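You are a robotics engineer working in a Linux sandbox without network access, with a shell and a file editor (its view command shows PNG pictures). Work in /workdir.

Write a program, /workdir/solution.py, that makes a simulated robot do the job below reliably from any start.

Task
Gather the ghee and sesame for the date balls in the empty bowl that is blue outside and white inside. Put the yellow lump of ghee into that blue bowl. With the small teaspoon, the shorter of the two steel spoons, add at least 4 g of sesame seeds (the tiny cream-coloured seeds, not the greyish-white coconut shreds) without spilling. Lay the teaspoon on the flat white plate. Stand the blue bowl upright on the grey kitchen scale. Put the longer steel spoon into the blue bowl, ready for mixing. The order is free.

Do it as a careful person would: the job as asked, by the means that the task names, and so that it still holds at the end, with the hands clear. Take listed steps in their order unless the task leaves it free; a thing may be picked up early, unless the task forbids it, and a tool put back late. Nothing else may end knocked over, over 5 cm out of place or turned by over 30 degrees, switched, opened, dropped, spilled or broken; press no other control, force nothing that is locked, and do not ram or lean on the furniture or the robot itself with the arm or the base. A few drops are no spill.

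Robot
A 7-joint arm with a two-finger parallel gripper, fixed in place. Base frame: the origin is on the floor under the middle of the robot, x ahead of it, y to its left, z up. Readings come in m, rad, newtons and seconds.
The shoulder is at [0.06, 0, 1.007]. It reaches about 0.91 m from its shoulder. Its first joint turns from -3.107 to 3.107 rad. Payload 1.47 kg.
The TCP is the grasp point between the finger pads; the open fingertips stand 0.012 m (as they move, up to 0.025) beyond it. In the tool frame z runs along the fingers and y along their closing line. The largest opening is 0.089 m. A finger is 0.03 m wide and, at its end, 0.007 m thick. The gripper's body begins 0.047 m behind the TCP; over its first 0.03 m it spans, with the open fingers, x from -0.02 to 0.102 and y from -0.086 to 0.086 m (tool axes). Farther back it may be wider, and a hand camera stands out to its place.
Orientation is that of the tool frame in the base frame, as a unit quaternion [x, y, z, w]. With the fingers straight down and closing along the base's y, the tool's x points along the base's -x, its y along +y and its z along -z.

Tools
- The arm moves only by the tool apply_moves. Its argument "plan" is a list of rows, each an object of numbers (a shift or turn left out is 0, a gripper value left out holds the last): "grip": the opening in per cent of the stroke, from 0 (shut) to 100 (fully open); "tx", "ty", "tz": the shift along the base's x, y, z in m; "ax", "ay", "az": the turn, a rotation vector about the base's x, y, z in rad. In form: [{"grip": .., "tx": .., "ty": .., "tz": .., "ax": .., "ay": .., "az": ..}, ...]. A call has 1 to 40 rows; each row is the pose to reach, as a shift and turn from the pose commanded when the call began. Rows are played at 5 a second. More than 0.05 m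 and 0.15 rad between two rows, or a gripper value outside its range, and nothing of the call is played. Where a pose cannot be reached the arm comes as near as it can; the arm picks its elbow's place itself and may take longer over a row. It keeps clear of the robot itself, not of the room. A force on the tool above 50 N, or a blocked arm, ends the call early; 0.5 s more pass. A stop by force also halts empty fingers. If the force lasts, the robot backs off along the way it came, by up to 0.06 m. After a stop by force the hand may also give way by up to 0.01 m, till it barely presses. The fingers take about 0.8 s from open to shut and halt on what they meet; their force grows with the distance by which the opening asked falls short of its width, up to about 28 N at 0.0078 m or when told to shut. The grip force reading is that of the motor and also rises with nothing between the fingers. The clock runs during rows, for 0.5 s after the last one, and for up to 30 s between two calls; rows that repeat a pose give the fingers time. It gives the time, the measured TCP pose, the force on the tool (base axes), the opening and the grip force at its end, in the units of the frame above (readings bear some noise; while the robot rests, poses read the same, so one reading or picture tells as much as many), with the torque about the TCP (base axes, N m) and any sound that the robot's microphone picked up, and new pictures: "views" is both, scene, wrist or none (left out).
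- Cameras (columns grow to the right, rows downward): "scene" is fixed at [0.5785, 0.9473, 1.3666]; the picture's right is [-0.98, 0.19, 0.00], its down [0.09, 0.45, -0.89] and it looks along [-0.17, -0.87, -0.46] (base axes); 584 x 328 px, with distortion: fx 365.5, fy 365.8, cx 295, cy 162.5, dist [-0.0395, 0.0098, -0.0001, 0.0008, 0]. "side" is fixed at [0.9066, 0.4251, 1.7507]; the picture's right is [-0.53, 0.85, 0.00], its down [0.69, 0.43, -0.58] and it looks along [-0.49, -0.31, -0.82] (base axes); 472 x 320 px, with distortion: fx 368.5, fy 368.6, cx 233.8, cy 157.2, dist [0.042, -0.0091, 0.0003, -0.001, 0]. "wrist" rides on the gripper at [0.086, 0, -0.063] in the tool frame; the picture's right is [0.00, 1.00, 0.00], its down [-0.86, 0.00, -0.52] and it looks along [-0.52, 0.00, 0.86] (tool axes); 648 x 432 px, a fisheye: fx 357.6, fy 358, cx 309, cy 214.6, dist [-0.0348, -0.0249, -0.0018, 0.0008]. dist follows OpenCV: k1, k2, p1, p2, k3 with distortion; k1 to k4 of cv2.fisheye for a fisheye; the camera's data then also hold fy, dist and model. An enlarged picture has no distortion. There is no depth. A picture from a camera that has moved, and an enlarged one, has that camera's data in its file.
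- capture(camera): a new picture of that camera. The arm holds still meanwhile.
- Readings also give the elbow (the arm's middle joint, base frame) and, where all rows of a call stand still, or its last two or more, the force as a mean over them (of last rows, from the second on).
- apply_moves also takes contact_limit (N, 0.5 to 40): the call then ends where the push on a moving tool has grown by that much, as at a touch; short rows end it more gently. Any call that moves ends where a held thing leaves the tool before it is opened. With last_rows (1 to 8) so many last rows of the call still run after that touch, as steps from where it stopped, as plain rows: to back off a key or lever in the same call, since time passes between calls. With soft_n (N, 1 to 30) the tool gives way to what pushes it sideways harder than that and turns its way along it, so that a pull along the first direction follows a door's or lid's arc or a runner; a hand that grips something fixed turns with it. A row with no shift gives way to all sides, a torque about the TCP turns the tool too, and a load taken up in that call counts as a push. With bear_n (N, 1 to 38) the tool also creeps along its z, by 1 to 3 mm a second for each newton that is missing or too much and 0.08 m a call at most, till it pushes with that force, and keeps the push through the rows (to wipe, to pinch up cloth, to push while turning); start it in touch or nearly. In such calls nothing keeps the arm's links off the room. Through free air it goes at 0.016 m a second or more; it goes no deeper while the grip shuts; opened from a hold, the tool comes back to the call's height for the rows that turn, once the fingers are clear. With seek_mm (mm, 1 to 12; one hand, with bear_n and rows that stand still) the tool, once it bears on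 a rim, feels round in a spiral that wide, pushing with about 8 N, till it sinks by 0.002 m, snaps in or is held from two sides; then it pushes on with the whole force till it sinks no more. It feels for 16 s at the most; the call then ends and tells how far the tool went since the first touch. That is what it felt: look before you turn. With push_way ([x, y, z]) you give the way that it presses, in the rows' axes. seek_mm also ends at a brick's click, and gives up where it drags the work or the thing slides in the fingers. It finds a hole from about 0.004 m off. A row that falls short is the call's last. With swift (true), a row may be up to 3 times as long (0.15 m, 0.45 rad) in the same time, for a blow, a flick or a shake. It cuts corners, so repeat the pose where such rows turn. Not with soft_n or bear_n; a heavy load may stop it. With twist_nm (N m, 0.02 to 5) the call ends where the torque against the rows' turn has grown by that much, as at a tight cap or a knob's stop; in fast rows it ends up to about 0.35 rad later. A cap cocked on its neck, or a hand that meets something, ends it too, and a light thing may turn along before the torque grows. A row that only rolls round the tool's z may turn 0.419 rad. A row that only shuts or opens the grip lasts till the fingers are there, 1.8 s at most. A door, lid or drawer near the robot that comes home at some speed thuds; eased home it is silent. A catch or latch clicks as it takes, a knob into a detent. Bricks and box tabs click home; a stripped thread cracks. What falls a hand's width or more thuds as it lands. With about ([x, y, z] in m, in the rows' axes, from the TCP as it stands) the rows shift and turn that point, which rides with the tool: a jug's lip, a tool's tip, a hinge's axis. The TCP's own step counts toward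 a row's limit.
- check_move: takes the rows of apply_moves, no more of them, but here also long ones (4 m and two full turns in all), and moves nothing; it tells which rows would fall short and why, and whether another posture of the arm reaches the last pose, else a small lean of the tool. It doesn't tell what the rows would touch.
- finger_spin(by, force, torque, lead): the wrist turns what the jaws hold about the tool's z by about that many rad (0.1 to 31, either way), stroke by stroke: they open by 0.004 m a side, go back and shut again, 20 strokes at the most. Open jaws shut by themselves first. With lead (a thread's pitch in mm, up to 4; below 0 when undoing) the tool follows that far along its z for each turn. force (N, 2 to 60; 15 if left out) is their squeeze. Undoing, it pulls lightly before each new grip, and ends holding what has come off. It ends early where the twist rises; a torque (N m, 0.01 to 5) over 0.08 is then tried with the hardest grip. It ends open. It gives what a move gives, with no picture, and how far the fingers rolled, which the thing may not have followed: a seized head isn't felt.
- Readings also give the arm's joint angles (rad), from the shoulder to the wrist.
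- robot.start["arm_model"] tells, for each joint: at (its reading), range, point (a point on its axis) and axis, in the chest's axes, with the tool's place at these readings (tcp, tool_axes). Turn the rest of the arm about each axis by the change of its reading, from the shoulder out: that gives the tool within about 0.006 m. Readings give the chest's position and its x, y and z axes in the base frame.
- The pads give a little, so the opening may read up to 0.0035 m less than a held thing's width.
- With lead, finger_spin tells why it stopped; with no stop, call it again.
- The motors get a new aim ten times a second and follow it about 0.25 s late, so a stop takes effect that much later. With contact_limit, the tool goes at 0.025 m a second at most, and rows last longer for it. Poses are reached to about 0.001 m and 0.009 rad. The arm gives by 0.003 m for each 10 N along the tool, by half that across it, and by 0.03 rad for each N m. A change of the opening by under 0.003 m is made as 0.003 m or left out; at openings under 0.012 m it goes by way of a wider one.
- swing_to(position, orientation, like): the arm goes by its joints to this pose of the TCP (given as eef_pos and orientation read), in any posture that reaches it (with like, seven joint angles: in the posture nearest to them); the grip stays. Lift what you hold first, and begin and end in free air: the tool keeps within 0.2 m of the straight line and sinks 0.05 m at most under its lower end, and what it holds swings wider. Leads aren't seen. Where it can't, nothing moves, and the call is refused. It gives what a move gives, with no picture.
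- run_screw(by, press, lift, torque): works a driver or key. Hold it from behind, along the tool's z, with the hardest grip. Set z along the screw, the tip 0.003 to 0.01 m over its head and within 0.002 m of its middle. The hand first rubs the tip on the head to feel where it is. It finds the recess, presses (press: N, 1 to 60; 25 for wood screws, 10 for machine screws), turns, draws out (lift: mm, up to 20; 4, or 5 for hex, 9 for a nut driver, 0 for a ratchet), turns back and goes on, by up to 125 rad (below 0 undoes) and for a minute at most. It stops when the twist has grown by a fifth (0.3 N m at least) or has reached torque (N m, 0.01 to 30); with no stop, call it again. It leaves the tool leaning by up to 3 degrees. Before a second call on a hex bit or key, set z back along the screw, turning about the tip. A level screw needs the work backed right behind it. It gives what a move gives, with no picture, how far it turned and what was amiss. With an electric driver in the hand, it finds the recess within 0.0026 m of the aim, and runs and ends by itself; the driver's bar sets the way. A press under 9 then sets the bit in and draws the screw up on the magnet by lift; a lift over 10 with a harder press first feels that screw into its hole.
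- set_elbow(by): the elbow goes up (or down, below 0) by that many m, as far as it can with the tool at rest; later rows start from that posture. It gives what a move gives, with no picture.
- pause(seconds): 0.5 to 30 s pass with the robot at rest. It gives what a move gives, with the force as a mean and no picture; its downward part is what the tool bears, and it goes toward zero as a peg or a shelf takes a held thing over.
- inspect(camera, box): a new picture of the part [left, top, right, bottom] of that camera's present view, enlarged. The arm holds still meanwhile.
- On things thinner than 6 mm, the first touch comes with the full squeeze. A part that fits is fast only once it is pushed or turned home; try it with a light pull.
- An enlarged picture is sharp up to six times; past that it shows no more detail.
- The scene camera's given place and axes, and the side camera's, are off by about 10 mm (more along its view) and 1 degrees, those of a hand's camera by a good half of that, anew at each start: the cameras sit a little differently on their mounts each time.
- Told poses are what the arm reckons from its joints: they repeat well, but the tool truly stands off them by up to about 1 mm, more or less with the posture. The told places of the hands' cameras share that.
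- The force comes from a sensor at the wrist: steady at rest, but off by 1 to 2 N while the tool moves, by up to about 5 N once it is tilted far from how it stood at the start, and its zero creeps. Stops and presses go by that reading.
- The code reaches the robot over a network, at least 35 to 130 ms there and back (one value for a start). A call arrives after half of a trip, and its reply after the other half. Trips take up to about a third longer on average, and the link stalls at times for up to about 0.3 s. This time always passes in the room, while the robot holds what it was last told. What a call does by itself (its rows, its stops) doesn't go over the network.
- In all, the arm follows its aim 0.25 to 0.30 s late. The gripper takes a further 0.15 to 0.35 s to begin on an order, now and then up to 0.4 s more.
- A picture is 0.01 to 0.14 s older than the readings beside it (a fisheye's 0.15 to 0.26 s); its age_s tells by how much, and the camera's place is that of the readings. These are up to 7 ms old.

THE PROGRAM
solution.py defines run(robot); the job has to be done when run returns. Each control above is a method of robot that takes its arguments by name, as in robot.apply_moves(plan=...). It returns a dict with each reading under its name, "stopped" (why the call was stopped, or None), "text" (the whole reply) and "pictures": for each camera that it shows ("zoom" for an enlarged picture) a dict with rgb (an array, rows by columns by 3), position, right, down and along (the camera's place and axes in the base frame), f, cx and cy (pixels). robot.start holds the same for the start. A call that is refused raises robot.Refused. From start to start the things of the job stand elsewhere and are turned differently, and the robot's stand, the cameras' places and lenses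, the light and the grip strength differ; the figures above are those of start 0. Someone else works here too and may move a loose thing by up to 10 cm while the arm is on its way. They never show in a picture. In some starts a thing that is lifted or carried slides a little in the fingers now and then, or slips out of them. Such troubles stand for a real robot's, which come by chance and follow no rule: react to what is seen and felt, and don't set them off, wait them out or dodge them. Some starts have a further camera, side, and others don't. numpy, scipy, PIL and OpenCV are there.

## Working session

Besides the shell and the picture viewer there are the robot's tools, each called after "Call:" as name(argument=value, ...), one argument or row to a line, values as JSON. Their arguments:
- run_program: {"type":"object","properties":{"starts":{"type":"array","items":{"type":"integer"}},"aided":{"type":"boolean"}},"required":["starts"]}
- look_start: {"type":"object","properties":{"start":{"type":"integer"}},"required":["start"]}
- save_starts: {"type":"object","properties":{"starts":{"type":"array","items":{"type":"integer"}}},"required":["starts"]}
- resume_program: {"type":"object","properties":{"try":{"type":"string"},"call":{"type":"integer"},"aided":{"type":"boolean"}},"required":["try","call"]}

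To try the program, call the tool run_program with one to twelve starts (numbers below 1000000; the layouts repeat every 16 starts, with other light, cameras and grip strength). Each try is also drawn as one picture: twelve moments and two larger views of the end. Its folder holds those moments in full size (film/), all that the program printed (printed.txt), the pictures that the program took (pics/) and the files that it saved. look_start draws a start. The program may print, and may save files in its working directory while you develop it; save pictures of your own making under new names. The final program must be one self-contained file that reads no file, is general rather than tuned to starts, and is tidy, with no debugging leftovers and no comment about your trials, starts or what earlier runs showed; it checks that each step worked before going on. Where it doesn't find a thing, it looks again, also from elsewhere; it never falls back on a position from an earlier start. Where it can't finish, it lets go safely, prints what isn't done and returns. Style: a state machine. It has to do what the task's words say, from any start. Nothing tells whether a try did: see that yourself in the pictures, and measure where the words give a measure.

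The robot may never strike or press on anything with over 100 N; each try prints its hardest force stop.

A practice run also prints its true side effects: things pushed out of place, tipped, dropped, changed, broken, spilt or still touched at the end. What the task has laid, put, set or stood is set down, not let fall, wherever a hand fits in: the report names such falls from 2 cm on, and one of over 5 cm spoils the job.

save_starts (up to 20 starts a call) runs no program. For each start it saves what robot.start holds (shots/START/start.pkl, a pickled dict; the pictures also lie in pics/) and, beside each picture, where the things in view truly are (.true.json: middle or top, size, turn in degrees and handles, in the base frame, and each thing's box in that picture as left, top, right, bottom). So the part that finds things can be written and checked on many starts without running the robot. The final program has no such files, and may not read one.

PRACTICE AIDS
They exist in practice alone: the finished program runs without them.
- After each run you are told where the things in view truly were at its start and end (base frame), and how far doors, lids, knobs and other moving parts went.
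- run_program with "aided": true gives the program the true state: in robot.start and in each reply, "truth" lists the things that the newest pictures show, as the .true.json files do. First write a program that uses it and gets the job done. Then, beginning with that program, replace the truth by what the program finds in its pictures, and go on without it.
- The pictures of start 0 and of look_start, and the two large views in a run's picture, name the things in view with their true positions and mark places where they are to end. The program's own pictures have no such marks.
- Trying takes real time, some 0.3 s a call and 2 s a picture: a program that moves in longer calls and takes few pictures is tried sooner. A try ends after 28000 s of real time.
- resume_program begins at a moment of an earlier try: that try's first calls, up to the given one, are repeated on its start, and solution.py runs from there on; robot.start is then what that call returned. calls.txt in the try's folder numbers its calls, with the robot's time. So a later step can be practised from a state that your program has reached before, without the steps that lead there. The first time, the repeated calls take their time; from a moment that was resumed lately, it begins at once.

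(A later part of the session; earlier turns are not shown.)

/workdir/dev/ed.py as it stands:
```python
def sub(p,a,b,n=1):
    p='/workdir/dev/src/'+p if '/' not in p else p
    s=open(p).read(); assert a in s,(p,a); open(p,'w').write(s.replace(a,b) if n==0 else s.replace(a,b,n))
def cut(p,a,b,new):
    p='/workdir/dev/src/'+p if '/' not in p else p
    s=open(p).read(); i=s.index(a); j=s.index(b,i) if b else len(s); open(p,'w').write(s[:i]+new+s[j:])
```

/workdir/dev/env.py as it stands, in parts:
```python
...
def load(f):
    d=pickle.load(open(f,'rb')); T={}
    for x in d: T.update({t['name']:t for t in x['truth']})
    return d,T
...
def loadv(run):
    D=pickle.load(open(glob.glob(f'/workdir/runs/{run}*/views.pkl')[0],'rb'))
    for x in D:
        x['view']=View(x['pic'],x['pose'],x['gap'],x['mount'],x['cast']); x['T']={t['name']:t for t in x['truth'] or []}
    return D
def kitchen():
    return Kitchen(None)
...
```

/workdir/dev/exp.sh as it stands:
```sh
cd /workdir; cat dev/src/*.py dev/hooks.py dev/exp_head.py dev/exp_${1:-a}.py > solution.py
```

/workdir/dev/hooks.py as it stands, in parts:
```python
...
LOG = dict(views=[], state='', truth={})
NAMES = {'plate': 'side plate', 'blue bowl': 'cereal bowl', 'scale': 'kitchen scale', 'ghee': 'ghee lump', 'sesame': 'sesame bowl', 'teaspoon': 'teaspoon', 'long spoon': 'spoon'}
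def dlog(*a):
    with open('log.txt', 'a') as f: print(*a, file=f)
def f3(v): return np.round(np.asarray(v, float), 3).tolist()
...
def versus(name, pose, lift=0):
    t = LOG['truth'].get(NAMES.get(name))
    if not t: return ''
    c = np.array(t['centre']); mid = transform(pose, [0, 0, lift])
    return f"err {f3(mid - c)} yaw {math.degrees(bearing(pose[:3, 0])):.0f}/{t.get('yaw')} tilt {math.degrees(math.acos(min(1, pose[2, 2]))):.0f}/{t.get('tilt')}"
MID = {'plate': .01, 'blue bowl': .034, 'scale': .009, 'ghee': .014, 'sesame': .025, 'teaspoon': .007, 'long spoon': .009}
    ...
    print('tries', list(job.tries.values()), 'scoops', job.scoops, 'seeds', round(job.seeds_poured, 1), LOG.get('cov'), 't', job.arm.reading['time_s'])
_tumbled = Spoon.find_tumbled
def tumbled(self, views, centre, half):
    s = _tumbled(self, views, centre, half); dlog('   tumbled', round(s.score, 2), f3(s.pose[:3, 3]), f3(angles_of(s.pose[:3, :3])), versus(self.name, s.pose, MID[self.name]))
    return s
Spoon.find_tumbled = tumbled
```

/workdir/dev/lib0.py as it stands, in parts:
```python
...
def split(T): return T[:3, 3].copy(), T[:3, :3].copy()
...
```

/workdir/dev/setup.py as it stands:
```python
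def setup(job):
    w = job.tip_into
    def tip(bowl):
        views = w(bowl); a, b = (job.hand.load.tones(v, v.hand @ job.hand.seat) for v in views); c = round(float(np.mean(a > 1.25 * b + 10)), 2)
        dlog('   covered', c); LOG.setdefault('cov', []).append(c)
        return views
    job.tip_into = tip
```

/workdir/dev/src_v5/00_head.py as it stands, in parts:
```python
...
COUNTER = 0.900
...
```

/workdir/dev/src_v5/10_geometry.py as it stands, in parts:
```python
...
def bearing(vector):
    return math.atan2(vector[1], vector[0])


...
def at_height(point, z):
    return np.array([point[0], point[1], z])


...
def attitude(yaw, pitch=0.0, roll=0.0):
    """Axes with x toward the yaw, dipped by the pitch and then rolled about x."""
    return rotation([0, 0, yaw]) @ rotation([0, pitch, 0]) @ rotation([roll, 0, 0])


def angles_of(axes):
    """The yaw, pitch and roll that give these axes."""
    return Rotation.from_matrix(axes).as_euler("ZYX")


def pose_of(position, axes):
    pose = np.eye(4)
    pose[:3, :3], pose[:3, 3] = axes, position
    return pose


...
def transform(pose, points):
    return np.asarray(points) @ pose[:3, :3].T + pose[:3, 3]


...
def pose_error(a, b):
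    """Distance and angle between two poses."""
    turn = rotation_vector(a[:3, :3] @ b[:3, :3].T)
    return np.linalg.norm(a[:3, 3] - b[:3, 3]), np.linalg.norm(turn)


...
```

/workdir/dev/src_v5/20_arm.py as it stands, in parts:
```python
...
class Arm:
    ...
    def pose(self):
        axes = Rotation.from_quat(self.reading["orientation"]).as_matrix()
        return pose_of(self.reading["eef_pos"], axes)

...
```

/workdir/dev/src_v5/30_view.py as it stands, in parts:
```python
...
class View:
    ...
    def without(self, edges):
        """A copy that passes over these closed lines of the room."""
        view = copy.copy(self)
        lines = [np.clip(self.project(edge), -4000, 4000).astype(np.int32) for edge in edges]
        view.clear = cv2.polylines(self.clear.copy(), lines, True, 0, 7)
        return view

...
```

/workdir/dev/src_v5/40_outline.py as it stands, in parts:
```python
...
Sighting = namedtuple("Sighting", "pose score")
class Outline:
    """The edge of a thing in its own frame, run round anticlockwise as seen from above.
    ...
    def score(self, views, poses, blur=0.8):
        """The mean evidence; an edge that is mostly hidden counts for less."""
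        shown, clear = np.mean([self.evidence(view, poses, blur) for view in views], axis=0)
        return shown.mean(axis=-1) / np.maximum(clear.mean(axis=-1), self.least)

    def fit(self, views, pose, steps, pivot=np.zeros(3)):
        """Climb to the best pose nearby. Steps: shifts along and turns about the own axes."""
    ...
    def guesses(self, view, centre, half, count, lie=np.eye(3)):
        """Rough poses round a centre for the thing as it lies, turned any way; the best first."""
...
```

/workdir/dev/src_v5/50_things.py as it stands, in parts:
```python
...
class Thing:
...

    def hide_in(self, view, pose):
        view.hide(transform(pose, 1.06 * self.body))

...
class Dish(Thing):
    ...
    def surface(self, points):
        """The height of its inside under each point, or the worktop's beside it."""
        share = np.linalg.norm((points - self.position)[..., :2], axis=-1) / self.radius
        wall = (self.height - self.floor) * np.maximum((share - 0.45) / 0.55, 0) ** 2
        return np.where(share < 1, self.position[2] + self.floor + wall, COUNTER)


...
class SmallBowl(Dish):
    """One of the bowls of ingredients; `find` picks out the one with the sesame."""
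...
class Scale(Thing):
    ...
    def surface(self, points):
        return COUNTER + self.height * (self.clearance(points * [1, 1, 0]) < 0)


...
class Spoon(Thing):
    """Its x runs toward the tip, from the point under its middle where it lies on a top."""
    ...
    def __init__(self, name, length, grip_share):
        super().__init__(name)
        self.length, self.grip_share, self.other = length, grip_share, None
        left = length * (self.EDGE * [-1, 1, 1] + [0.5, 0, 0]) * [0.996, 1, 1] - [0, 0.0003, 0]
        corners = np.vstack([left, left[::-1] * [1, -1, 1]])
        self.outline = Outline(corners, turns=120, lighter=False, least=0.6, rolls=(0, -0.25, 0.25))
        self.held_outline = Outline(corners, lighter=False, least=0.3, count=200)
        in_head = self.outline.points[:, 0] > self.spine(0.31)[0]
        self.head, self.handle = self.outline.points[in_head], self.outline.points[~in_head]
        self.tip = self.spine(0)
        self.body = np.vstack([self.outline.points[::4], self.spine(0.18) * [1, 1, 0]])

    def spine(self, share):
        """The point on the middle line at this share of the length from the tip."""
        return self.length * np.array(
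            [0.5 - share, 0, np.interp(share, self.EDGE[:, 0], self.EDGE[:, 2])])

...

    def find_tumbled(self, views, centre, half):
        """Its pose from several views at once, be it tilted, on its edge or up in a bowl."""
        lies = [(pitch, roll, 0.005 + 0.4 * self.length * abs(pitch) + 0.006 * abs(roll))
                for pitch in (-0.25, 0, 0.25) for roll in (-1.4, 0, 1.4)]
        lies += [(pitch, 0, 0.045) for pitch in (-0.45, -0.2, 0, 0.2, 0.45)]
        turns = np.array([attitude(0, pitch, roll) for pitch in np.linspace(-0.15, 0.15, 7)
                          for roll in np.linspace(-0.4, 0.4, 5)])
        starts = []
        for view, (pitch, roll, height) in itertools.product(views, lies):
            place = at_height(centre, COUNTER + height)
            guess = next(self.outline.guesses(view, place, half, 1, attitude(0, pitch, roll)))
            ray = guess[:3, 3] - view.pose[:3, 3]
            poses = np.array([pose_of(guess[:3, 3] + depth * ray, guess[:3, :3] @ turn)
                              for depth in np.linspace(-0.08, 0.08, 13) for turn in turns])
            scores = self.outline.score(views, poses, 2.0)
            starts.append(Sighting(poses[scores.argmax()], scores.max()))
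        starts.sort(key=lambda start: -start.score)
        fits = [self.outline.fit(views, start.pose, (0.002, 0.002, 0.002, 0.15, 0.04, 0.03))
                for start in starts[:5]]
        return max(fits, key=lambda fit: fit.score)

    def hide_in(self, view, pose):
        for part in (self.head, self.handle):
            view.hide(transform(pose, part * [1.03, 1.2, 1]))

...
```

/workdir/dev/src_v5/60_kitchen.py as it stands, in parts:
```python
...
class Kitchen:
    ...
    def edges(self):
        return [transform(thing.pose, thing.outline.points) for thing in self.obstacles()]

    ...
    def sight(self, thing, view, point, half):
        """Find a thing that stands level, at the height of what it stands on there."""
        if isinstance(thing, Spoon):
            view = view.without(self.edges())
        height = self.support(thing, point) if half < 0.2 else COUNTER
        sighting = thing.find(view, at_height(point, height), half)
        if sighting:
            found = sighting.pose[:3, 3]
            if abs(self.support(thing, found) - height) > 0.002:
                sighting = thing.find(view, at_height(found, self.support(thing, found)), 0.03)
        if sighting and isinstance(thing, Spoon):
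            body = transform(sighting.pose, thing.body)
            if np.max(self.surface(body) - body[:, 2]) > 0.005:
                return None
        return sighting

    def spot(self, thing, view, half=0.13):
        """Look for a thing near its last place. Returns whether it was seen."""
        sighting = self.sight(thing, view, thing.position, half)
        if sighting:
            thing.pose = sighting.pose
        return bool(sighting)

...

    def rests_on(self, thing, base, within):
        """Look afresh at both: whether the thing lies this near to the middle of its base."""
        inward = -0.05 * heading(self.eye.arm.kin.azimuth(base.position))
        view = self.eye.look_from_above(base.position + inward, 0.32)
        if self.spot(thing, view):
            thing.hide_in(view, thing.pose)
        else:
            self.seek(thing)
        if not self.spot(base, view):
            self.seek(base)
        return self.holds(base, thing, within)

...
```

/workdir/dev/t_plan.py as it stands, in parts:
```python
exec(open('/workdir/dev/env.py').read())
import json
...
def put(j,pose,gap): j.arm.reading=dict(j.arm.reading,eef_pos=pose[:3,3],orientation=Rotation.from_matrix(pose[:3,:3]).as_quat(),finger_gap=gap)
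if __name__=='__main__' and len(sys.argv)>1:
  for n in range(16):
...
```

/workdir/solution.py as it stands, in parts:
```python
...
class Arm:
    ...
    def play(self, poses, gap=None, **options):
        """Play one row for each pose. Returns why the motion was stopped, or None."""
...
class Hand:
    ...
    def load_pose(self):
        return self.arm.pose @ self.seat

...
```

View /workdir/v/m.jpg

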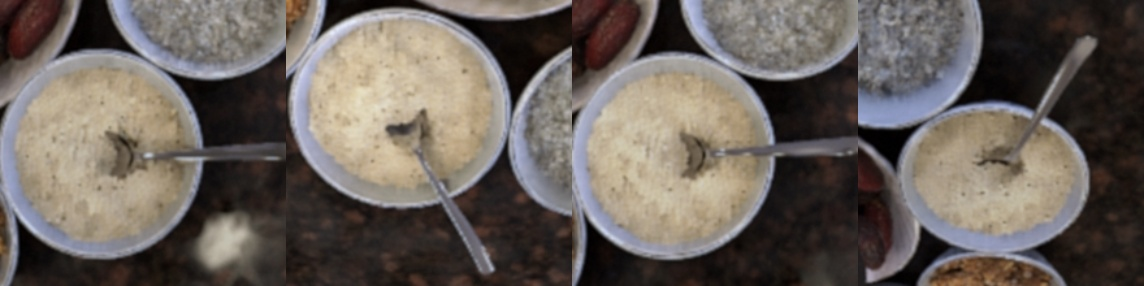

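```bash
cd /workdir; cat > dev/t_tum.py <<'E'
exec(open('/workdir/dev/env.py').read())
def kit(D):
    k=kitchen(); T={}
    for x in D: 
        for n,t in x['T'].items(): T.setdefault(n,t)
    P=lambda n,z:pose_of(at_height(T[n]['centre'],T[n]['centre'][2]-z),attitude(math.radians((T[n].get('yaw') or 0)+90*('scale' in n))))
    for t,n,z in ((k.plate,'side plate',.01),(k.bowl,'cereal bowl',.034),(k.scale,'kitchen scale',.009),(k.sesame,'sesame bowl',.025)):
        if n in T: t.pose=P(n,z)
    if k.sesame.pose is not None: k.other_bowls=[SmallBowl('o',pose_of(k.sesame.position+d,np.eye(3))) for d in ([-.077,.087,0],[-.057,.2,0],[.113,-.03,0])]
    return k
if __name__=='__main__' and len(sys.argv)==1:
    D=loadv('027_start110'); k=kit(D); sp=k.teaspoon
    views=[x['view'].without(k.edges()) for x in D[1:4]]
    ax=attitude(math.radians(107),math.radians(18)); p=pose_of(np.array([.631,.17,.947])-ax@[0,0,.007],ax)
    f=sp.outline.fit(views,p,(0.002, 0.002, 0.002, 0.15, 0.04, 0.03)); print(f.score,f.pose[:3,3],angles_of(f.pose[:3,:3]))
    b=transform(f.pose,sp.body); print((b[:,2]-k.surface(b)).min())
    for v in views:
        for pitch in (.2,.45):
            for g in sp.outline.guesses(v,np.array([.631,.17,.945]),.1,3,attitude(0,pitch)): print(pitch,g[:3,3],round(bearing(g[:3,0]),2),round(sp.outline.score([v],g,2.0),2))
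E
python dev/t_tum.py
```

```text
0.4695453744810769 [0.6329 0.1619 0.9395] [1.9062 0.3314 0.1058]
-0.005098660037462399
0.2 [0.631 0.164 0.945] 1.94 0.34
0.2 [0.649 0.104 0.945] -1.41 0.24
0.2 [0.641 0.14  0.945] -1.2 0.3
0.45 [0.647 0.126 0.945] -1.31 0.34
0.45 [0.653 0.092 0.945] -1.47 0.23
0.45 [0.711 0.26  0.945] -2.57 0.14
0.2 [0.731 0.264 0.945] 0.31 0.19
0.2 [0.623 0.27  0.945] -1.26 0.3
0.2 [0.641 0.14  0.945] -1.41 0.28
0.45 [0.731 0.264 0.945] 0.31 0.1
0.45 [0.641 0.14  0.945] -1.36 0.25
0.45 [0.625 0.27  0.945] -1.2 0.25
0.2 [0.661 0.094 0.945] -1.15 0.18
0.2 [0.687 0.236 0.945] -2.83 0.29
0.2 [0.729 0.248 0.945] 0.21 0.29
0.45 [0.719 0.242 0.945] -2.62 0.36
0.45 [0.695 0.24  0.945] -3.04 0.35
0.45 [0.657 0.1   0.945] -1.26 0.13
```

```bash
cd /workdir; cat dev/ed.py; python - <<'E'
exec(open('dev/ed.py').read())
cut('50_things','    def find_tumbled','    def hide_in(self, view, pose):\n        for part','''    def tumbled(self, views, centre, half):
        """Poses that several views agree on, be it tilted, on its edge or up in a bowl.

        In a bowl only its handle may show. On its edge it is too thin to be told from other
        lines as surely, so that counts for less.
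        """
        lies = [(self.outline, pitch, roll, 0.005 + 0.4 * self.length * abs(pitch) + 0.006 * abs(roll))
                for pitch in (-0.25, 0, 0.25) for roll in (-1.4, 0, 1.4)]
        lies += [(outline, pitch, 0, 0.045) for pitch in (-0.45, -0.2, 0, 0.2, 0.45)
                 for outline in (self.outline, self.handle_outline)]
        turns = [attitude(0, pitch, roll) for pitch in np.linspace(-0.15, 0.15, 7)
                 for roll in np.linspace(-0.4, 0.4, 5)]
        starts = []
        for view, (outline, pitch, roll, height) in itertools.product(views, lies):
            place = at_height(centre, COUNTER + height)
            for guess in outline.guesses(view, place, half, 2, attitude(0, pitch, roll)):
                ray = guess[:3, 3] - view.pose[:3, 3]
                poses = np.array([pose_of(guess[:3, 3] + depth * ray, guess[:3, :3] @ turn)
                                  for depth in np.linspace(-0.08, 0.08, 13) for turn in turns])
                scores = self.outline.score(views, poses, 2.0) + 0.15 * (abs(poses[:, 2, 2]) - 1)
                starts.append(Sighting(poses[scores.argmax()], scores.max()))
        for start in sorted(starts, key=lambda start: -start.score)[:8]:
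            pose, score = self.outline.fit(views, start.pose, (0.002, 0.002, 0.002, 0.15, 0.04, 0.03))
            yield Sighting(pose, score + 0.15 * (abs(pose[2, 2]) - 1))

''')
sub('50_things','''        self.tip = self.spine(0)
''','''        self.handle_outline = Outline(self.handle, turns=120, lighter=False)
        self.tip = self.spine(0)
''')
cut('60_kitchen','        if sighting and isinstance(thing, Spoon):\n            body','    def spot(','''        if sighting and isinstance(thing, Spoon) and self.gap_under(thing, sighting.pose) < -0.005:
            return None
        return sighting

    def gap_under(self, spoon, pose):
        """How far a spoon in this pose would float; below zero, how deep it would be sunk."""
        body = transform(pose, spoon.body)
        return np.min(body[:, 2] - self.surface(body))

''')
cut('60_kitchen','        if isinstance(thing, Spoon):\n            sighting = thing.find_tumbled','    def rests_on','''        if not isinstance(thing, Spoon):
            return None
        fits = thing.tumbled([view.without(self.edges()) for view in views[1:]], point, 0.08)
        return max((fit for fit in fits
                    if fit.score > 0.38 and -0.02 < self.gap_under(thing, fit.pose) < 0.014
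                    and (thing.other.pose is None or pose_error(fit.pose, thing.other.pose)[0] > 0.03)),
                   key=lambda fit: fit.score, default=None)

''')
s=open('dev/hooks.py').read(); s=s[:s.index('_tumbled = ')]+'''_tumbled = Spoon.tumbled
def tumbled(self, views, centre, half):
    L = sorted(_tumbled(self, views, centre, half), key=lambda s: -s.score); s = L[0]; dlog('   tumbled', round(s.score, 2), f3(s.pose[:3, 3]), f3(angles_of(s.pose[:3, :3])), versus(self.name, s.pose, MID[self.name]), 'at', f3(centre))
    return L
Spoon.tumbled = tumbled
'''; open('dev/hooks.py','w').write(s)
E
cat >> dev/t_tum.py <<'E'
if __name__=='__main__' and len(sys.argv)>1:
    for a in sys.argv[1:]:
        run,i=a.split(':')[:2]; i=int(i); D=loadv(run); k=kit(D); sp=k.long_spoon if a.count(':')>1 else k.teaspoon
        t=next(x['T'][n] for x in D[i:i+4] for n in ['spoon' if sp is k.long_spoon else 'teaspoon'] if n in x['T']); c=np.array(t['centre'])
        views=[x['view'].without(k.edges()) for x in D[i+1:i+4]]; v=D[i]['view'].pose; pt=v[:3,3]+.3*v[:3,2]; t0=time.time()
        L=sorted(sp.tumbled(views,pt,.08),key=lambda s:-s.score); print(a,c,t['yaw'],t['tilt'],'aim',pt,round(time.time()-t0,1)); seen=[]
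        for s in L:
            if any(sum(pose_error(s.pose,q))<.25 for q in seen): continue
            seen.append(s.pose); print('   ',round(s.score,2),np.round(transform(s.pose,[0,0,.007])-c,3),np.round(np.degrees(angles_of(s.pose[:3,:3]))),'gap',round(k.gap_under(sp,s.pose),3))
E
python dev/t_tum.py 027_start110:0 025_start114:0 026_start119:0 027_start110:5
```

```text
def sub(p,a,b,n=1):
    p='/workdir/dev/src/'+p if '/' not in p else p
    s=open(p).read(); assert a in s,(p,a); open(p,'w').write(s.replace(a,b) if n==0 else s.replace(a,b,n))
def cut(p,a,b,new):
    p='/workdir/dev/src/'+p if '/' not in p else p
    s=open(p).read(); i=s.index(a); j=s.index(b,i) if b else len(s); open(p,'w').write(s[:i]+new+s[j:])Traceback (most recent call last):
  File "<stdin>", line 2, in <module>
  File "<string>", line 6, in cut
FileNotFoundError: [Errno 2] No such file or directory: '/workdir/dev/src/50_things'
Traceback (most recent call last):
  File "/workdir/dev/t_tum.py", line 25, in <module>
    L=sorted(sp.tumbled(views,pt,.08),key=lambda s:-s.score); print(a,c,t['yaw'],t['tilt'],'aim',pt,round(time.time()-t0,1)); seen=[]
             ^^^^^^^^^^
AttributeError: 'Spoon' object has no attribute 'tumbled'
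```

```bash
cd /workdir; cat > dev/ed.py <<'E'
import glob as _g
def _p(p): return p if '/' in p else _g.glob('/workdir/dev/src/'+p+'*')[0]
def sub(p,a,b,n=1):
    p=_p(p); s=open(p).read(); assert a in s,(p,a); open(p,'w').write(s.replace(a,b) if n==0 else s.replace(a,b,n))
def cut(p,a,b,new):
    p=_p(p); s=open(p).read(); i=s.index(a); j=s.index(b,i) if b else len(s); open(p,'w').write(s[:i]+new+s[j:])
E
python - <<'E'
exec(open('dev/ed.py').read())
cut('50','    def find_tumbled','    def hide_in(self, view, pose):\n        for part','''    def tumbled(self, views, centre, half):
        """Poses that several views agree on, be it tilted, on its edge or up in a bowl.

        In a bowl only its handle may show. On its edge it is too thin to be told from other
        lines as surely, so that counts for less.
        """
        lies = [(self.outline, pitch, roll, 0.005 + 0.4 * self.length * abs(pitch) + 0.006 * abs(roll))
                for pitch in (-0.25, 0, 0.25) for roll in (-1.4, 0, 1.4)]
        lies += [(outline, pitch, 0, 0.045) for pitch in (-0.45, -0.2, 0, 0.2, 0.45)
                 for outline in (self.outline, self.handle_outline)]
        turns = [attitude(0, pitch, roll) for pitch in np.linspace(-0.15, 0.15, 7)
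                 for roll in np.linspace(-0.4, 0.4, 5)]
        starts = []
        for view, (outline, pitch, roll, height) in itertools.product(views, lies):
            place = at_height(centre, COUNTER + height)
            for guess in outline.guesses(view, place, half, 2, attitude(0, pitch, roll)):
                ray = guess[:3, 3] - view.pose[:3, 3]
                poses = np.array([pose_of(guess[:3, 3] + depth * ray, guess[:3, :3] @ turn)
                                  for depth in np.linspace(-0.08, 0.08, 13) for turn in turns])
                scores = self.outline.score(views, poses, 2.0) + 0.15 * (abs(poses[:, 2, 2]) - 1)
                starts.append(Sighting(poses[scores.argmax()], scores.max()))
        for start in sorted(starts, key=lambda start: -start.score)[:8]:
            pose, score = self.outline.fit(views, start.pose, (0.002, 0.002, 0.002, 0.15, 0.04, 0.03))
            yield Sighting(pose, score + 0.15 * (abs(pose[2, 2]) - 1))

''')
sub('50','''        self.tip = self.spine(0)
''','''        self.handle_outline = Outline(self.handle, turns=120, lighter=False)
        self.tip = self.spine(0)
''')
cut('60','        if sighting and isinstance(thing, Spoon):\n            body','    def spot(','''        if sighting and isinstance(thing, Spoon) and self.gap_under(thing, sighting.pose) < -0.005:
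            return None
        return sighting

    def gap_under(self, spoon, pose):
        """How far a spoon in this pose would float; below zero, how deep it would be sunk."""
        body = transform(pose, spoon.body)
        return np.min(body[:, 2] - self.surface(body))

''')
cut('60','        if isinstance(thing, Spoon):\n            sighting = thing.find_tumbled','    def rests_on','''        if not isinstance(thing, Spoon):
            return None
        fits = thing.tumbled([view.without(self.edges()) for view in views[1:]], point, 0.08)
        return max((fit for fit in fits
                    if fit.score > 0.38 and -0.02 < self.gap_under(thing, fit.pose) < 0.014
                    and (thing.other.pose is None or pose_error(fit.pose, thing.other.pose)[0] > 0.03)),
                   key=lambda fit: fit.score, default=None)

''')
s=open('dev/hooks.py').read(); s=s[:s.index('_tumbled = ')]+'''_tumbled = Spoon.tumbled
def tumbled(self, views, centre, half):
    L = sorted(_tumbled(self, views, centre, half), key=lambda s: -s.score); s = L[0]; dlog('   tumbled', round(s.score, 2), f3(s.pose[:3, 3]), f3(angles_of(s.pose[:3, :3])), versus(self.name, s.pose, MID[self.name]), 'at', f3(centre))
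    return L
Spoon.tumbled = tumbled
'''; open('dev/hooks.py','w').write(s)
E
python dev/t_tum.py 027_start110:0 025_start114:0 026_start119:0 027_start110:5
```

```text
027_start110:0 [0.631 0.17  0.947] 107.0 18 aim [0.6305 0.1746 0.9002] 15.0
    0.46 [ 0.002 -0.006 -0.001] [109.  19.   5.] gap -0.005
025_start114:0 [0.403 0.417 0.918] -82.0 85 aim [0.4117 0.3895 0.8815] 13.9
    0.52 [0.001 0.001 0.003] [-79.   4. -76.] gap 0.002
    0.44 [ 0.006 -0.031  0.006] [104.  -4.  81.] gap 0.004
    0.43 [ 0.003  0.007 -0.004] [ 97.  -4. -11.] gap -0.008
    0.38 [ 0.004  0.    -0.002] [-74.   4.  -2.] gap -0.004
026_start119:0 [0.276 0.296 0.92 ] 145.0 12 aim [0.2949 0.2753 0.9056] 14.2
    0.56 [-0.001  0.     0.001] [146.   7.   6.] gap 0.004
    0.41 [-0.001  0.003 -0.014] [149.  -7.   7.] gap -0.026
027_start110:5 [0.631 0.17  0.947] 107.0 17 aim [0.7303 0.2456 0.9376] 16.5
    0.6 [ 0.137  0.151 -0.007] [90. -1. 71.] gap 0.028
    0.58 [ 0.138  0.146 -0.015] [85. 17. 67.] gap 0.006
    0.52 [ 0.137  0.122 -0.007] [-95. -16. 108.] gap 0.008
    0.49 [ 0.118  0.111 -0.006] [-146.   -8.  -93.] gap 0.028
```

```bash
cd /workdir; python - <<'E'
exec(open('dev/ed.py').read())
cut('60','        if sighting and isinstance(thing, Spoon) and self.gap_under','    def spot(','''        if sighting and isinstance(thing, Spoon) and not self.could_rest(thing, sighting.pose, 0.005):
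            return None
        return sighting

    def could_rest(self, spoon, pose, sunk):
        """Whether a spoon in this pose is borne at both ends, and sunk no deeper than given."""
        body, front = transform(pose, spoon.body), spoon.body[:, 0] > 0.01
        gaps = body[:, 2] - self.surface(body)
        return gaps.min() > -sunk and max(gaps[front].min(), gaps[~front].min()) < 0.014

''')
sub('60','-0.02 < self.gap_under(thing, fit.pose) < 0.014','self.could_rest(thing, fit.pose, 0.02)')
sub('/workdir/dev/t_tum.py',"'gap',round(k.gap_under(sp,s.pose),3)","k.could_rest(sp,s.pose,.02)")
E
cat > dev/setup_drop.py <<'E'
_setup = setup
def setup(job):
    _setup(job); arm, hand = job.arm, job.hand; play = arm.play; drops = []
    rng = np.random.default_rng(int(job.robot.start['pictures']['wrist']['rgb'].sum()) + SEED)
    def dropping(poses, gap=None, **o):
        if hand.load and len(poses) >= 9 and LOG['state'] != 'recover' and drops.count(hand.load.name) < MOST.get(hand.load.name, 0) and rng.random() < CHANCE[hand.load.name]:
            k = int(rng.integers(2, len(poses))); play(poses[:k], **o); drops.append(hand.load.name); low = transform(hand.load_pose, hand.load.body)[:, 2].min() - COUNTER
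            print('DROP', hand.load.name, LOG['state'], arm.reading['time_s'], f3(hand.load_pose[:3, 3]), 'low', round(low, 3), 'seeds', hand.seeds); dlog('DROP', hand.load.name)
            play([arm.pose] * 2, arm.gap + 0.014); return 'the held thing left the tool'
        return play(poses, gap, **o)
    arm.play = dropping
E
cat > dev/build_drop.sh <<'E'
cd /workdir; cat dev/src/*.py dev/hooks.py dev/setup.py dev/setup_drop.py > solution.py; echo "SEED = ${1:-0}; MOST = {'teaspoon': ${2:-2}, 'long spoon': ${3:-1}, 'ghee': ${4:-1}, 'blue bowl': ${5:-0}}; CHANCE = {'teaspoon': 0.2, 'long spoon': 0.6, 'ghee': 0.4, 'blue bowl': 0.5}" >> solution.py
E
bash dev/build_drop.sh 0; python dev/t_tum.py 027_start110:0 027_start110:5
```

```text
027_start110:0 [0.631 0.17  0.947] 107.0 18 aim [0.6305 0.1746 0.9002] 14.2
    0.46 [ 0.002 -0.006 -0.001] [109.  19.   5.] True
027_start110:5 [0.631 0.17  0.947] 107.0 17 aim [0.7303 0.2456 0.9376] 15.4
    0.6 [ 0.137  0.151 -0.007] [90. -1. 71.] False
    0.58 [ 0.138  0.146 -0.015] [85. 17. 67.] False
    0.52 [ 0.137  0.122 -0.007] [-95. -16. 108.] False
    0.49 [ 0.118  0.111 -0.006] [-146.   -8.  -93.] False
```

Call:
run_program(
  starts=[120,121,122,110,117],
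  aided=true,
)

```text
start 120: the program ran to its end; ended at 594 s after 307 calls; force stops 0; side effects: none; picture: runs/028_start120/film.png
truly, at the start (base frame, m): ghee lump middle [0.284, 0.354, 0.919]; cereal bowl middle [0.419, 0.151, 0.934], turned -91.0 degrees; teaspoon middle [0.427, 0.477, 0.907], turned 37.0 degrees; sesame bowl middle [0.653, 0.249, 0.925], turned -45.0 degrees; side plate middle [0.283, 0.354, 0.91], turned -45.0 degrees; kitchen scale pan top [0.39, 0.632, 0.918], turned -41.0 degrees; spoon middle [0.724, 0.036, 0.909], turned 164.0 degrees; kitchen scale tare button middle [0.363, 0.518, 0.919], slid to -0.0 (shut 0.0, open 0.002); walnut piece middle [0.539, 0.354, 0.932], turned -19.0 degrees; walnut piece middle [0.544, 0.338, 0.929], turned -42.0 degrees; walnut half middle [0.561, 0.325, 0.933], turned -46.0 degrees; walnut half middle [0.562, 0.307, 0.93], turned -54.0 degrees
truly, at the end (base frame, m): ghee lump middle [0.4, 0.647, 0.94]; cereal bowl middle [0.39, 0.631, 0.952], turned -52.0 degrees; teaspoon middle [0.283, 0.354, 0.913], turned 149.0 degrees; sesame bowl middle [0.653, 0.249, 0.925], turned -45.0 degrees; side plate middle [0.283, 0.354, 0.91], turned -45.0 degrees; kitchen scale pan top [0.39, 0.632, 0.918], turned -41.0 degrees; spoon middle [0.408, 0.67, 0.975], turned -114.0 degrees; kitchen scale middle [0.378, 0.619, 0.909], turned -41.0 degrees; kitchen scale tare button middle [0.363, 0.518, 0.919], slid to -0.0 (shut 0.0, open 0.002); grinder lid middle [0.622, 0.821, 1.093], turned -45.0 degrees; pulse key middle [0.559, 0.758, 0.931], slid to -0.0 (shut 0.0, open 0.002); grinder jug middle [0.637, 0.805, 1.029], turned -45.0 degrees; pistachio bowl middle [0.596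, 0.449, 0.925], turned -45.0 degrees; walnut piece middle [0.539, 0.354, 0.932], turned -18.0 degrees; walnut piece middle [0.579, 0.375, 0.931], turned -45.0 degrees; walnut piece middle [0.568, 0.363, 0.927], turned -46.0 degrees
truly, parts that move: kitchen scale tare button slides from 0 (shut) to 2 (open) mm: -0 at the start, -0 to -0 on the way, -0 at the end; pulse key slides from 0 (shut) to 2 (open) mm: -0 at the start, -0 to -0 on the way, -0 at the end
DROP ghee put_ghee 72.4 [0.421, 0.305, 0.946] low 0.046 seeds False
Trouble in put_ghee: the held thing left the tool
Trouble in take_long_spoon: the fingers missed the long spoon
DROP long spoon put_long_spoon 374.0 [0.466, 0.371, 0.966] low 0.047 seeds False
Trouble in put_long_spoon: the held thing left the tool
Trouble in take_long_spoon: it found no way there; nothing moved
Trouble in put_long_spoon: it found no way there; nothing moved
The job is done.
tries [2, 1, 1, 7] scoops 3 seeds 6.5 [0.74, 0.66, 0.8] t 594.4

start 121: the program ran to its end; ended at 437 s after 229 calls; force stops 0; side effects: none; picture: runs/028_start121/film.png
truly, at the start (base frame, m): ghee lump middle [0.319, 0.318, 0.919]; cereal bowl middle [0.41, 0.106, 0.934], turned 28.0 degrees; teaspoon middle [0.535, 0.453, 0.907], turned -140.0 degrees; sesame bowl middle [0.688, 0.213, 0.925], turned -45.0 degrees; side plate middle [0.318, 0.318, 0.91], turned -45.0 degrees; kitchen scale pan top [0.425, 0.597, 0.918], turned -41.0 degrees; spoon middle [0.677, 0.021, 0.909], turned -76.0 degrees; walnut half middle [0.597, 0.271, 0.93], turned -54.0 degrees; walnut piece middle [0.579, 0.303, 0.929], turned -42.0 degrees; walnut half middle [0.596, 0.29, 0.933], turned -46.0 degrees; walnut piece middle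 [0.575, 0.319, 0.932], turned -19.0 degrees; walnut piece middle [0.617, 0.262, 0.927], turned -21.0 degrees; walnut half middle [0.62, 0.28, 0.932], turned -54.0 degrees; walnut piece middle [0.592, 0.317, 0.927], turned -20.0 degrees; walnut piece middle [0.613, 0.305, 0.929], turned -52.0 degrees; walnut bowl middle [0.611, 0.299, 0.925], turned -45.0 degrees
truly, at the end (base frame, m): ghee lump middle [0.425, 0.612, 0.941]; cereal bowl middle [0.424, 0.595, 0.952], turned 70.0 degrees; teaspoon middle [0.318, 0.318, 0.913], turned -41.0 degrees; sesame bowl middle [0.688, 0.213, 0.925], turned -45.0 degrees; side plate middle [0.318, 0.318, 0.91], turned -45.0 degrees; kitchen scale pan top [0.425, 0.597, 0.918], turned -41.0 degrees; spoon middle [0.447, 0.631, 0.975], turned -121.0 degrees; kitchen scale middle [0.414, 0.583, 0.909], turned -41.0 degrees; kitchen scale tare button middle [0.399, 0.482, 0.919], slid to -0.0 (shut 0.0, open 0.002); grinder lid middle [0.658, 0.785, 1.093], turned -45.0 degrees; pulse key middle [0.595, 0.722, 0.931], slid to -0.0 (shut 0.0, open 0.002); grinder jug middle [0.673, 0.77, 1.029], turned -45.0 degrees; pistachio bowl middle [0.632, 0.413, 0.925], turned -45.0 degrees; walnut piece middle [0.575, 0.319, 0.932], turned -18.0 degrees; walnut piece middle [0.614, 0.34, 0.931], turned -45.0 degrees; walnut piece middle [0.603, 0.327, 0.927], turned -46.0 degrees
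truly, parts that move: kitchen scale tare button slides from 0 (shut) to 2 (open) mm: -0 at the start, -0 to -0 on the way, -0 at the end; pulse key slides from 0 (shut) to 2 (open) mm: -0 at the start, -0 to -0 on the way, -0 at the end
Trouble in take_ghee: the ghee did not come up
DROP ghee put_ghee 104.7 [0.427, 0.11, 0.921] low 0.021 seeds False
Trouble in put_ghee: the held thing left the tool
Trouble in take_long_spoon: the fingers missed the long spoon
DROP long spoon put_long_spoon 359.6 [0.493, 0.23, 0.929] low 0.029 seeds False
Trouble in put_long_spoon: the held thing left the tool
The job is done.
tries [3, 2, 1, 3] scoops 2 seeds 6.2 [0.9, 0.85] t 437.3

start 122: the program ran to its end; ended at 397 s after 203 calls; force stops 0; side effects: none; picture: runs/028_start122/film.png
truly, at the start (base frame, m): ghee lump middle [0.284, 0.283, 0.919]; cereal bowl middle [0.496, 0.089, 0.934], turned 49.0 degrees; teaspoon middle [0.518, 0.482, 0.907], turned 38.0 degrees; sesame bowl middle [0.653, 0.178, 0.925], turned -45.0 degrees; side plate middle [0.283, 0.283, 0.91], turned -45.0 degrees; kitchen scale pan top [0.39, 0.562, 0.918], turned -41.0 degrees; spoon middle [0.673, -0.028, 0.909], turned 157.0 degrees; walnut half middle [0.562, 0.236, 0.93], turned -54.0 degrees; walnut half middle [0.561, 0.255, 0.933], turned -46.0 degrees; walnut piece middle [0.544, 0.268, 0.929], turned -42.0 degrees; walnut piece middle [0.582, 0.227, 0.927], turned -21.0 degrees; walnut piece middle [0.539, 0.284, 0.932], turned -19.0 degrees; walnut half middle [0.585, 0.245, 0.932], turned -54.0 degrees; walnut piece middle [0.557, 0.282, 0.927], turned -20.0 degrees; walnut piece middle [0.578, 0.27, 0.929], turned -52.0 degrees; walnut bowl middle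 [0.576, 0.264, 0.925], turned -45.0 degrees
truly, at the end (base frame, m): ghee lump middle [0.403, 0.572, 0.94]; cereal bowl middle [0.39, 0.56, 0.952], turned 84.0 degrees; teaspoon middle [0.673, 0.14, 0.946], turned 103.0 degrees; sesame bowl middle [0.653, 0.178, 0.925], turned -45.0 degrees; side plate middle [0.283, 0.283, 0.91], turned -45.0 degrees; kitchen scale pan top [0.39, 0.562, 0.918], turned -41.0 degrees; spoon middle [0.413, 0.597, 0.975], turned -121.0 degrees; kitchen scale middle [0.378, 0.548, 0.909], turned -41.0 degrees; kitchen scale tare button middle [0.363, 0.447, 0.919], slid to -0.0 (shut 0.0, open 0.002); grinder lid middle [0.622, 0.75, 1.093], turned -45.0 degrees; pulse key middle [0.559, 0.687, 0.931], slid to -0.0 (shut 0.0, open 0.002); grinder jug middle [0.637, 0.735, 1.029], turned -45.0 degrees; pistachio bowl middle [0.596, 0.378, 0.925], turned -45.0 degrees; walnut piece middle [0.539, 0.284, 0.932], turned -19.0 degrees; walnut piece middle [0.579, 0.305, 0.931], turned -45.0 degrees; walnut piece middle [0.568, 0.292, 0.927], turned -46.0 degrees
truly, parts that move: kitchen scale tare button slides from 0 (shut) to 2 (open) mm: -0 at the start, -0 to -0 on the way, -0 at the end; pulse key slides from 0 (shut) to 2 (open) mm: -0 at the start, -0 to -0 on the way, -0 at the end
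DROP teaspoon scoop 115.5 [0.671, 0.101, 0.998] low 0.06 seeds True
Trouble in scoop: the held thing left the tool
DROP teaspoon scoop 219.5 [0.674, 0.137, 0.949] low 0.027 seeds True
Trouble in scoop: the held thing left the tool
Trouble in take_teaspoon: the place is out of reach
Trouble in take_teaspoon: the place is out of reach
Trouble in take_teaspoon: the place is out of reach
Trouble in take_teaspoon: the place is out of reach
Trouble in take_teaspoon: the place is out of reach
Trouble in take_teaspoon: the place is out of reach
Trouble in take_teaspoon: the place is out of reach
Trouble in take_teaspoon: the place is out of reach
Trouble in take_teaspoon: the place is out of reach
Trouble in take_teaspoon: the place is out of reach
Trouble in take_teaspoon: the place is out of reach
Trouble in take_teaspoon: the place is out of reach
Trouble in take_teaspoon: the place is out of reach
Trouble in take_teaspoon: the place is out of reach
Not done: the sesame in the blue bowl; the teaspoon on the plate
tries [1, 8, 8, 1, 1] scoops 2 seeds 0.0 None t 396.6

start 110: the program ran to its end; ended at 654 s after 333 calls; force stops 0; side effects: none; picture: runs/028_start110/film.png
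truly, at the start (base frame, m): ghee lump middle [0.248, 0.318, 0.919]; cereal bowl middle [0.383, 0.137, 0.934], turned -135.0 degrees; teaspoon middle [0.503, 0.493, 0.907], turned 46.0 degrees; sesame bowl middle [0.617, 0.213, 0.925], turned -45.0 degrees; side plate middle [0.247, 0.318, 0.91], turned -45.0 degrees; kitchen scale pan top [0.355, 0.597, 0.918], turned -41.0 degrees; spoon middle [0.595, -0.061, 0.909], turned 146.0 degrees; walnut half middle [0.527, 0.271, 0.93], turned -54.0 degrees; walnut half middle [0.525, 0.29, 0.933], turned -46.0 degrees; walnut piece middle [0.508, 0.303, 0.929], turned -42.0 degrees; walnut half middle [0.549, 0.281, 0.932], turned -54.0 degrees; walnut piece middle [0.504, 0.319, 0.932], turned -19.0 degrees; walnut piece middle [0.521, 0.318, 0.927], turned -20.0 degrees; walnut bowl middle [0.54, 0.3, 0.925], turned -45.0 degrees; walnut piece middle [0.542, 0.305, 0.929], turned -52.0 degrees
truly, at the end (base frame, m): ghee lump middle [0.361, 0.614, 0.94]; cereal bowl middle [0.355, 0.597, 0.952], turned -71.0 degrees; teaspoon middle [0.394, 0.581, 0.968], turned -167.0 degrees; sesame bowl middle [0.617, 0.213, 0.925], turned -45.0 degrees; side plate middle [0.247, 0.318, 0.91], turned -45.0 degrees; kitchen scale pan top [0.355, 0.597, 0.918], turned -41.0 degrees; spoon middle [0.374, 0.636, 0.975], turned -117.0 degrees; kitchen scale middle [0.343, 0.584, 0.909], turned -41.0 degrees; kitchen scale tare button middle [0.328, 0.483, 0.919], slid to -0.0 (shut 0.0, open 0.002); grinder lid middle [0.587, 0.785, 1.093], turned -45.0 degrees; pulse key middle [0.524, 0.722, 0.931], slid to -0.0 (shut 0.0, open 0.002); grinder jug middle [0.602, 0.77, 1.029], turned -45.0 degrees; pistachio bowl middle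 [0.561, 0.413, 0.925], turned -45.0 degrees; walnut piece middle [0.504, 0.319, 0.932], turned -19.0 degrees; walnut piece middle [0.544, 0.34, 0.931], turned -45.0 degrees; walnut piece middle [0.532, 0.328, 0.927], turned -46.0 degrees
truly, parts that move: kitchen scale tare button slides from 0 (shut) to 2 (open) mm: -0 at the start, -0 to -0 on the way, -0 at the end; hob power key slides from 0 (shut) to 2 (open) mm: -0 at the start, -0 to -0 on the way, -0 at the end; pulse key slides from 0 (shut) to 2 (open) mm: -0 at the start, -0 to -0 on the way, -0 at the end
DROP teaspoon pour 136.4 [0.387, 0.098, 1.006] low 0.058 seeds True
Trouble in pour: the held thing left the tool
Trouble in take_teaspoon: the place is out of reach
Trouble in take_teaspoon: the place is out of reach
Trouble in take_teaspoon: the place is out of reach
Trouble in take_teaspoon: the place is out of reach
Trouble in take_teaspoon: the place is out of reach
Trouble in take_teaspoon: the place is out of reach
Trouble in take_teaspoon: the place is out of reach
Trouble in take_teaspoon: the place is out of reach
Trouble in take_teaspoon: the place is out of reach
Trouble in take_teaspoon: the place is out of reach
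Trouble in take_teaspoon: the place is out of reach
Trouble in take_teaspoon: the place is out of reach
Trouble in take_teaspoon: the place is out of reach
Trouble in take_teaspoon: the place is out of reach
Trouble in take_teaspoon: the place is out of reach
Trouble in take_long_spoon: the fingers missed the long spoon
Not done: the sesame in the blue bowl; the teaspoon on the plate
tries [1, 8, 8, 1, 2] scoops 1 seeds 0.0 None t 653.6

start 117: the program ran to its end; ended at 461 s after 236 calls; force stops 0; side effects: none; picture: runs/028_start117/film.png
truly, at the start (base frame, m): ghee lump middle [0.284, 0.354, 0.919]; cereal bowl middle [0.384, 0.147, 0.934], turned -115.0 degrees; teaspoon middle [0.496, 0.512, 0.907], turned 32.0 degrees; sesame bowl middle [0.653, 0.249, 0.925], turned -45.0 degrees; side plate middle [0.283, 0.354, 0.91], turned -45.0 degrees; kitchen scale pan top [0.39, 0.632, 0.918], turned -41.0 degrees; spoon middle [0.728, 0.008, 0.909], turned 147.0 degrees
truly, at the end (base frame, m): ghee lump middle [0.399, 0.639, 0.94]; cereal bowl middle [0.389, 0.631, 0.952], turned -78.0 degrees; teaspoon middle [0.444, 0.634, 0.978], turned 132.0 degrees; sesame bowl middle [0.653, 0.249, 0.925], turned -45.0 degrees; side plate middle [0.283, 0.354, 0.91], turned -45.0 degrees; kitchen scale pan top [0.39, 0.632, 0.918], turned -41.0 degrees; spoon middle [0.409, 0.668, 0.976], turned -124.0 degrees; kitchen scale tare button middle [0.363, 0.518, 0.919], slid to -0.0 (shut 0.0, open 0.002); kitchen scale middle [0.378, 0.619, 0.909], turned -41.0 degrees; steel mixing bowl middle [0.169, 0.863, 0.95], turned -45.0 degrees; grinder lid middle [0.622, 0.821, 1.093], turned -45.0 degrees; pulse key middle [0.559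, 0.758, 0.931], slid to -0.0 (shut 0.0, open 0.002); pistachio bowl middle [0.596, 0.449, 0.925], turned -45.0 degrees; grinder jug middle [0.637, 0.805, 1.029], turned -45.0 degrees; walnut piece middle [0.539, 0.354, 0.932], turned -19.0 degrees; walnut piece middle [0.579, 0.375, 0.931], turned -45.0 degrees
truly, parts that move: kitchen scale tare button slides from 0 (shut) to 2 (open) mm: -0 at the start, -0 to -0 on the way, -0 at the end; hob power key slides from 0 (shut) to 2 (open) mm: -0 at the start, -0 to -0 on the way, -0 at the end; pulse key slides from 0 (shut) to 2 (open) mm: -0 at the start, -0 to -0 on the way, -0 at the end
DROP teaspoon pour 128.6 [0.427, 0.108, 0.988] low 0.084 seeds True
Trouble in pour: the held thing left the tool
Trouble in take_teaspoon: the place is out of reach
Trouble in take_teaspoon: the place is out of reach
Trouble in take_teaspoon: the place is out of reach
Trouble in take_teaspoon: the place is out of reach
Trouble in take_teaspoon: the place is out of reach
Trouble in take_teaspoon: the place is out of reach
Trouble in take_teaspoon: the place is out of reach
Trouble in take_teaspoon: the place is out of reach
Trouble in take_teaspoon: the place is out of reach
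Trouble in take_teaspoon: the place is out of reach
Trouble in take_teaspoon: the place is out of reach
Trouble in take_teaspoon: the place is out of reach
Trouble in take_teaspoon: the place is out of reach
Trouble in take_teaspoon: the place is out of reach
Trouble in take_teaspoon: the place is out of reach
DROP long spoon put_long_spoon 401.9 [0.415, 0.674, 0.982] low 0.05 seeds False
Trouble in put_long_spoon: the held thing left the tool
Not done: the sesame in the blue bowl; the teaspoon on the plate
tries [1, 8, 8, 1, 2] scoops 1 seeds 0.0 None t 461.1
```

```bash
cd /workdir; for r in 028_start120 028_start121; do echo == $r; grep -B9 "TROUBLE the fingers missed the long\|TROUBLE the ghee did not" runs/$r/log.txt | cut -c1-170; done; echo; grep -A12 "^take_long" runs/023_start120/log.txt | cut -c1-150 | head -14
```

```text
== 028_start120
take_long_spoon 307.8
   swing_to 0 t 310.4 p [0.68, 0.031, 1.09] F [0.1, -0.2, -0.1] gap 0.0889 gf 0.0 q7 0.323 q3 -0.003 
   apply_moves 6 t 312.3 p [0.726, 0.037, 1.009] F [0.1, -0.2, 0.2] gap 0.0889 gf 0.1 q7 0.328 q3 -0.003 
   pic 29 capture
   sight long spoon (0.75, [0.726, 0.034, 0.9]) err [0.002, -0.002, 0.0] yaw 164/164.0 tilt 0/0
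   apply_moves 2 t 315.1 p [0.726, 0.037, 1.01] F [0.1, -0.2, 0.4] gap 0.0224 gf 0.0 q7 0.328 q3 -0.003 
   apply_moves 5 t 316.8 p [0.715, 0.037, 0.994] F [0.1, 0.0, 0.1] gap 0.0224 gf 0.1 q7 0.353 q3 -0.021 
   apply_moves 15 t 320.5 p [0.725, 0.035, 0.93] F [0.0, -0.3, 0.4] gap 0.0224 gf 0.1 q7 0.354 q3 -0.023 
   apply_moves 2 t 322.1 p [0.725, 0.035, 0.93] F [-0.1, -0.2, 0.6] gap 0.0 gf 16.0 q7 0.354 q3 -0.023 
TROUBLE the fingers missed the long spoon
== 028_start121
   apply_moves 4 t 53.1 p [0.318, 0.317, 0.998] F [-0.2, 0.1, 0.0] gap 0.08 gf 0.0 q7 -0.012 q3 0.033 
   apply_moves 15 t 56.7 p [0.318, 0.317, 0.933] F [-0.2, 0.2, 0.2] gap 0.08 gf 0.1 q7 -0.014 q3 0.042 
   apply_moves 2 t 58.1 p [0.318, 0.317, 0.933] F [-0.1, 0.1, 0.0] gap 0.0668 gf 0.1 q7 -0.005 q3 0.044 
   apply_moves 2 t 59.7 p [0.318, 0.317, 0.933] F [-0.1, 0.2, 0.1] gap 0.0628 gf 0.0 q7 -0.005 q3 0.044 
   apply_moves 2 t 61.2 p [0.318, 0.317, 0.933] F [-0.1, 0.2, 0.1] gap 0.06 gf 0.7 q7 -0.005 q3 0.044 
   apply_moves 2 t 62.8 p [0.318, 0.317, 0.933] F [-0.2, 0.1, 0.3] gap 0.0568 gf 0.2 q7 -0.005 q3 0.044 
   apply_moves 2 t 63.8 p [0.318, 0.317, 0.933] F [-0.1, -0.1, 0.3] gap 0.0545 gf 0.5 q7 -0.005 q3 0.044 
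   apply_moves 2 t 65.2 p [0.318, 0.317, 0.934] F [-0.1, 0.1, 0.6] gap 0.0515 gf 3.4 q7 -0.005 q3 0.044 
   apply_moves 6 t 67.0 p [0.319, 0.317, 0.962] F [0.1, -0.1, -0.2] gap 0.0508 gf 0.6 q7 -0.007 q3 0.045 
TROUBLE the ghee did not come up
--
take_long_spoon 296.9
   swing_to 0 t 300.4 p [0.677, 0.018, 1.089] F [0.2, 0.7, 0.1] gap 0.0885 gf 0.1 q7 -1.78 q3 0.051 
   apply_moves 5 t 302.0 p [0.677, 0.019, 1.01] F [0.0, 0.5, 0.2] gap 0.0885 gf 0.0 q7 -1.782 q3 0.058 
   pic 30 capture
   sight long spoon (0.77, [0.677, 0.021, 0.9]) err [-0.0, -0.0, 0.0] yaw -76/-76.0 tilt 0/0
   apply_moves 2 t 304.5 p [0.677, 0.019, 1.011] F [0.0, 0.4, -0.1] gap 0.022 gf 0.0 q7 -1.782 q3 0.058 
   apply_moves 4 t 305.9 p [0.677, 0.02, 0.994] F [0.2, 0.3, 0.1] gap 0.022 gf 0.2 q7 -1.777 q3 0.059 
   apply_moves 15 t 309.5 p [0.677, 0.02, 0.932] F [-0.4, 0.5, 3.3] gap 0.0225 gf 0.5 q7 -1.782 q3 0.01 
   apply_moves 2 t 310.9 p [0.678, 0.02, 0.932] F [-0.2, 0.3, 3.3] gap 0.0 gf 22.0 q7 -1.78 q3 0.01 
TROUBLE the fingers missed the long spoon

take_long_spoon 269.4
   swing_to 0 t 272.8 p [0.68, 0.034, 1.09] F [0.1, -0.1, 0.0] gap 0.0886 gf 0.0 q7 0.319 q3 -0.031 
   apply_moves 6 t 275.5 p [0.725, 0.032, 1.009] F [-0.1, -0.2, 0.0] gap 0.0886 gf 0.1 q7 0.314 q3 -0.031 
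   pic 27 capture
   sight long spoon (0.71, [0.722, 0.036, 0.9]) err [-0.002, -0.0, 0.0] yaw 164/164.0 tilt 0/0
   apply_moves 2 t 278.3 p [0.725, 0.033, 1.009] F [0.1, -0.1, 0.0] gap 0.0217 gf 0.1 q7 0.314 q3 -0.031 
   apply_moves 4 t 279.8 p [0.723, 0.036, 0.995] F [0.1, -0.1, 0.3] gap 0.0217 gf 0.1 q7 0.321 q3 -0.033 
   apply_moves 16 t 283.7 p [0.722, 0.036, 0.93] F [0.1, -0.2, 0.4] gap 0.0217 gf 0.1 q7 0.323 q3 -0.031 
   apply_moves 2 t 285.4 p [0.722, 0.035, 0.93] F [0.0, -0.1, 0.3] gap 0.008 gf 22.0 q7 0.323 q3 -0.031 
   apply_moves 6 t 287.3 p [0.722, 0.036, 0.958] F [-0.2, 0.2, -0.3] gap 0.008 gf 22.0 q7 0.325 q3 -0.031 
   pic 28 capture
   track True 0.76 moved [-0.002, 0.001, 0.0] [0.0, -0.005, 0.0] angles [3.135, 0.005, 0.004] err [0.0, -0.001, 0.0] yaw 164/164.0 tilt 0/1
put_long_spoon 287.3
```

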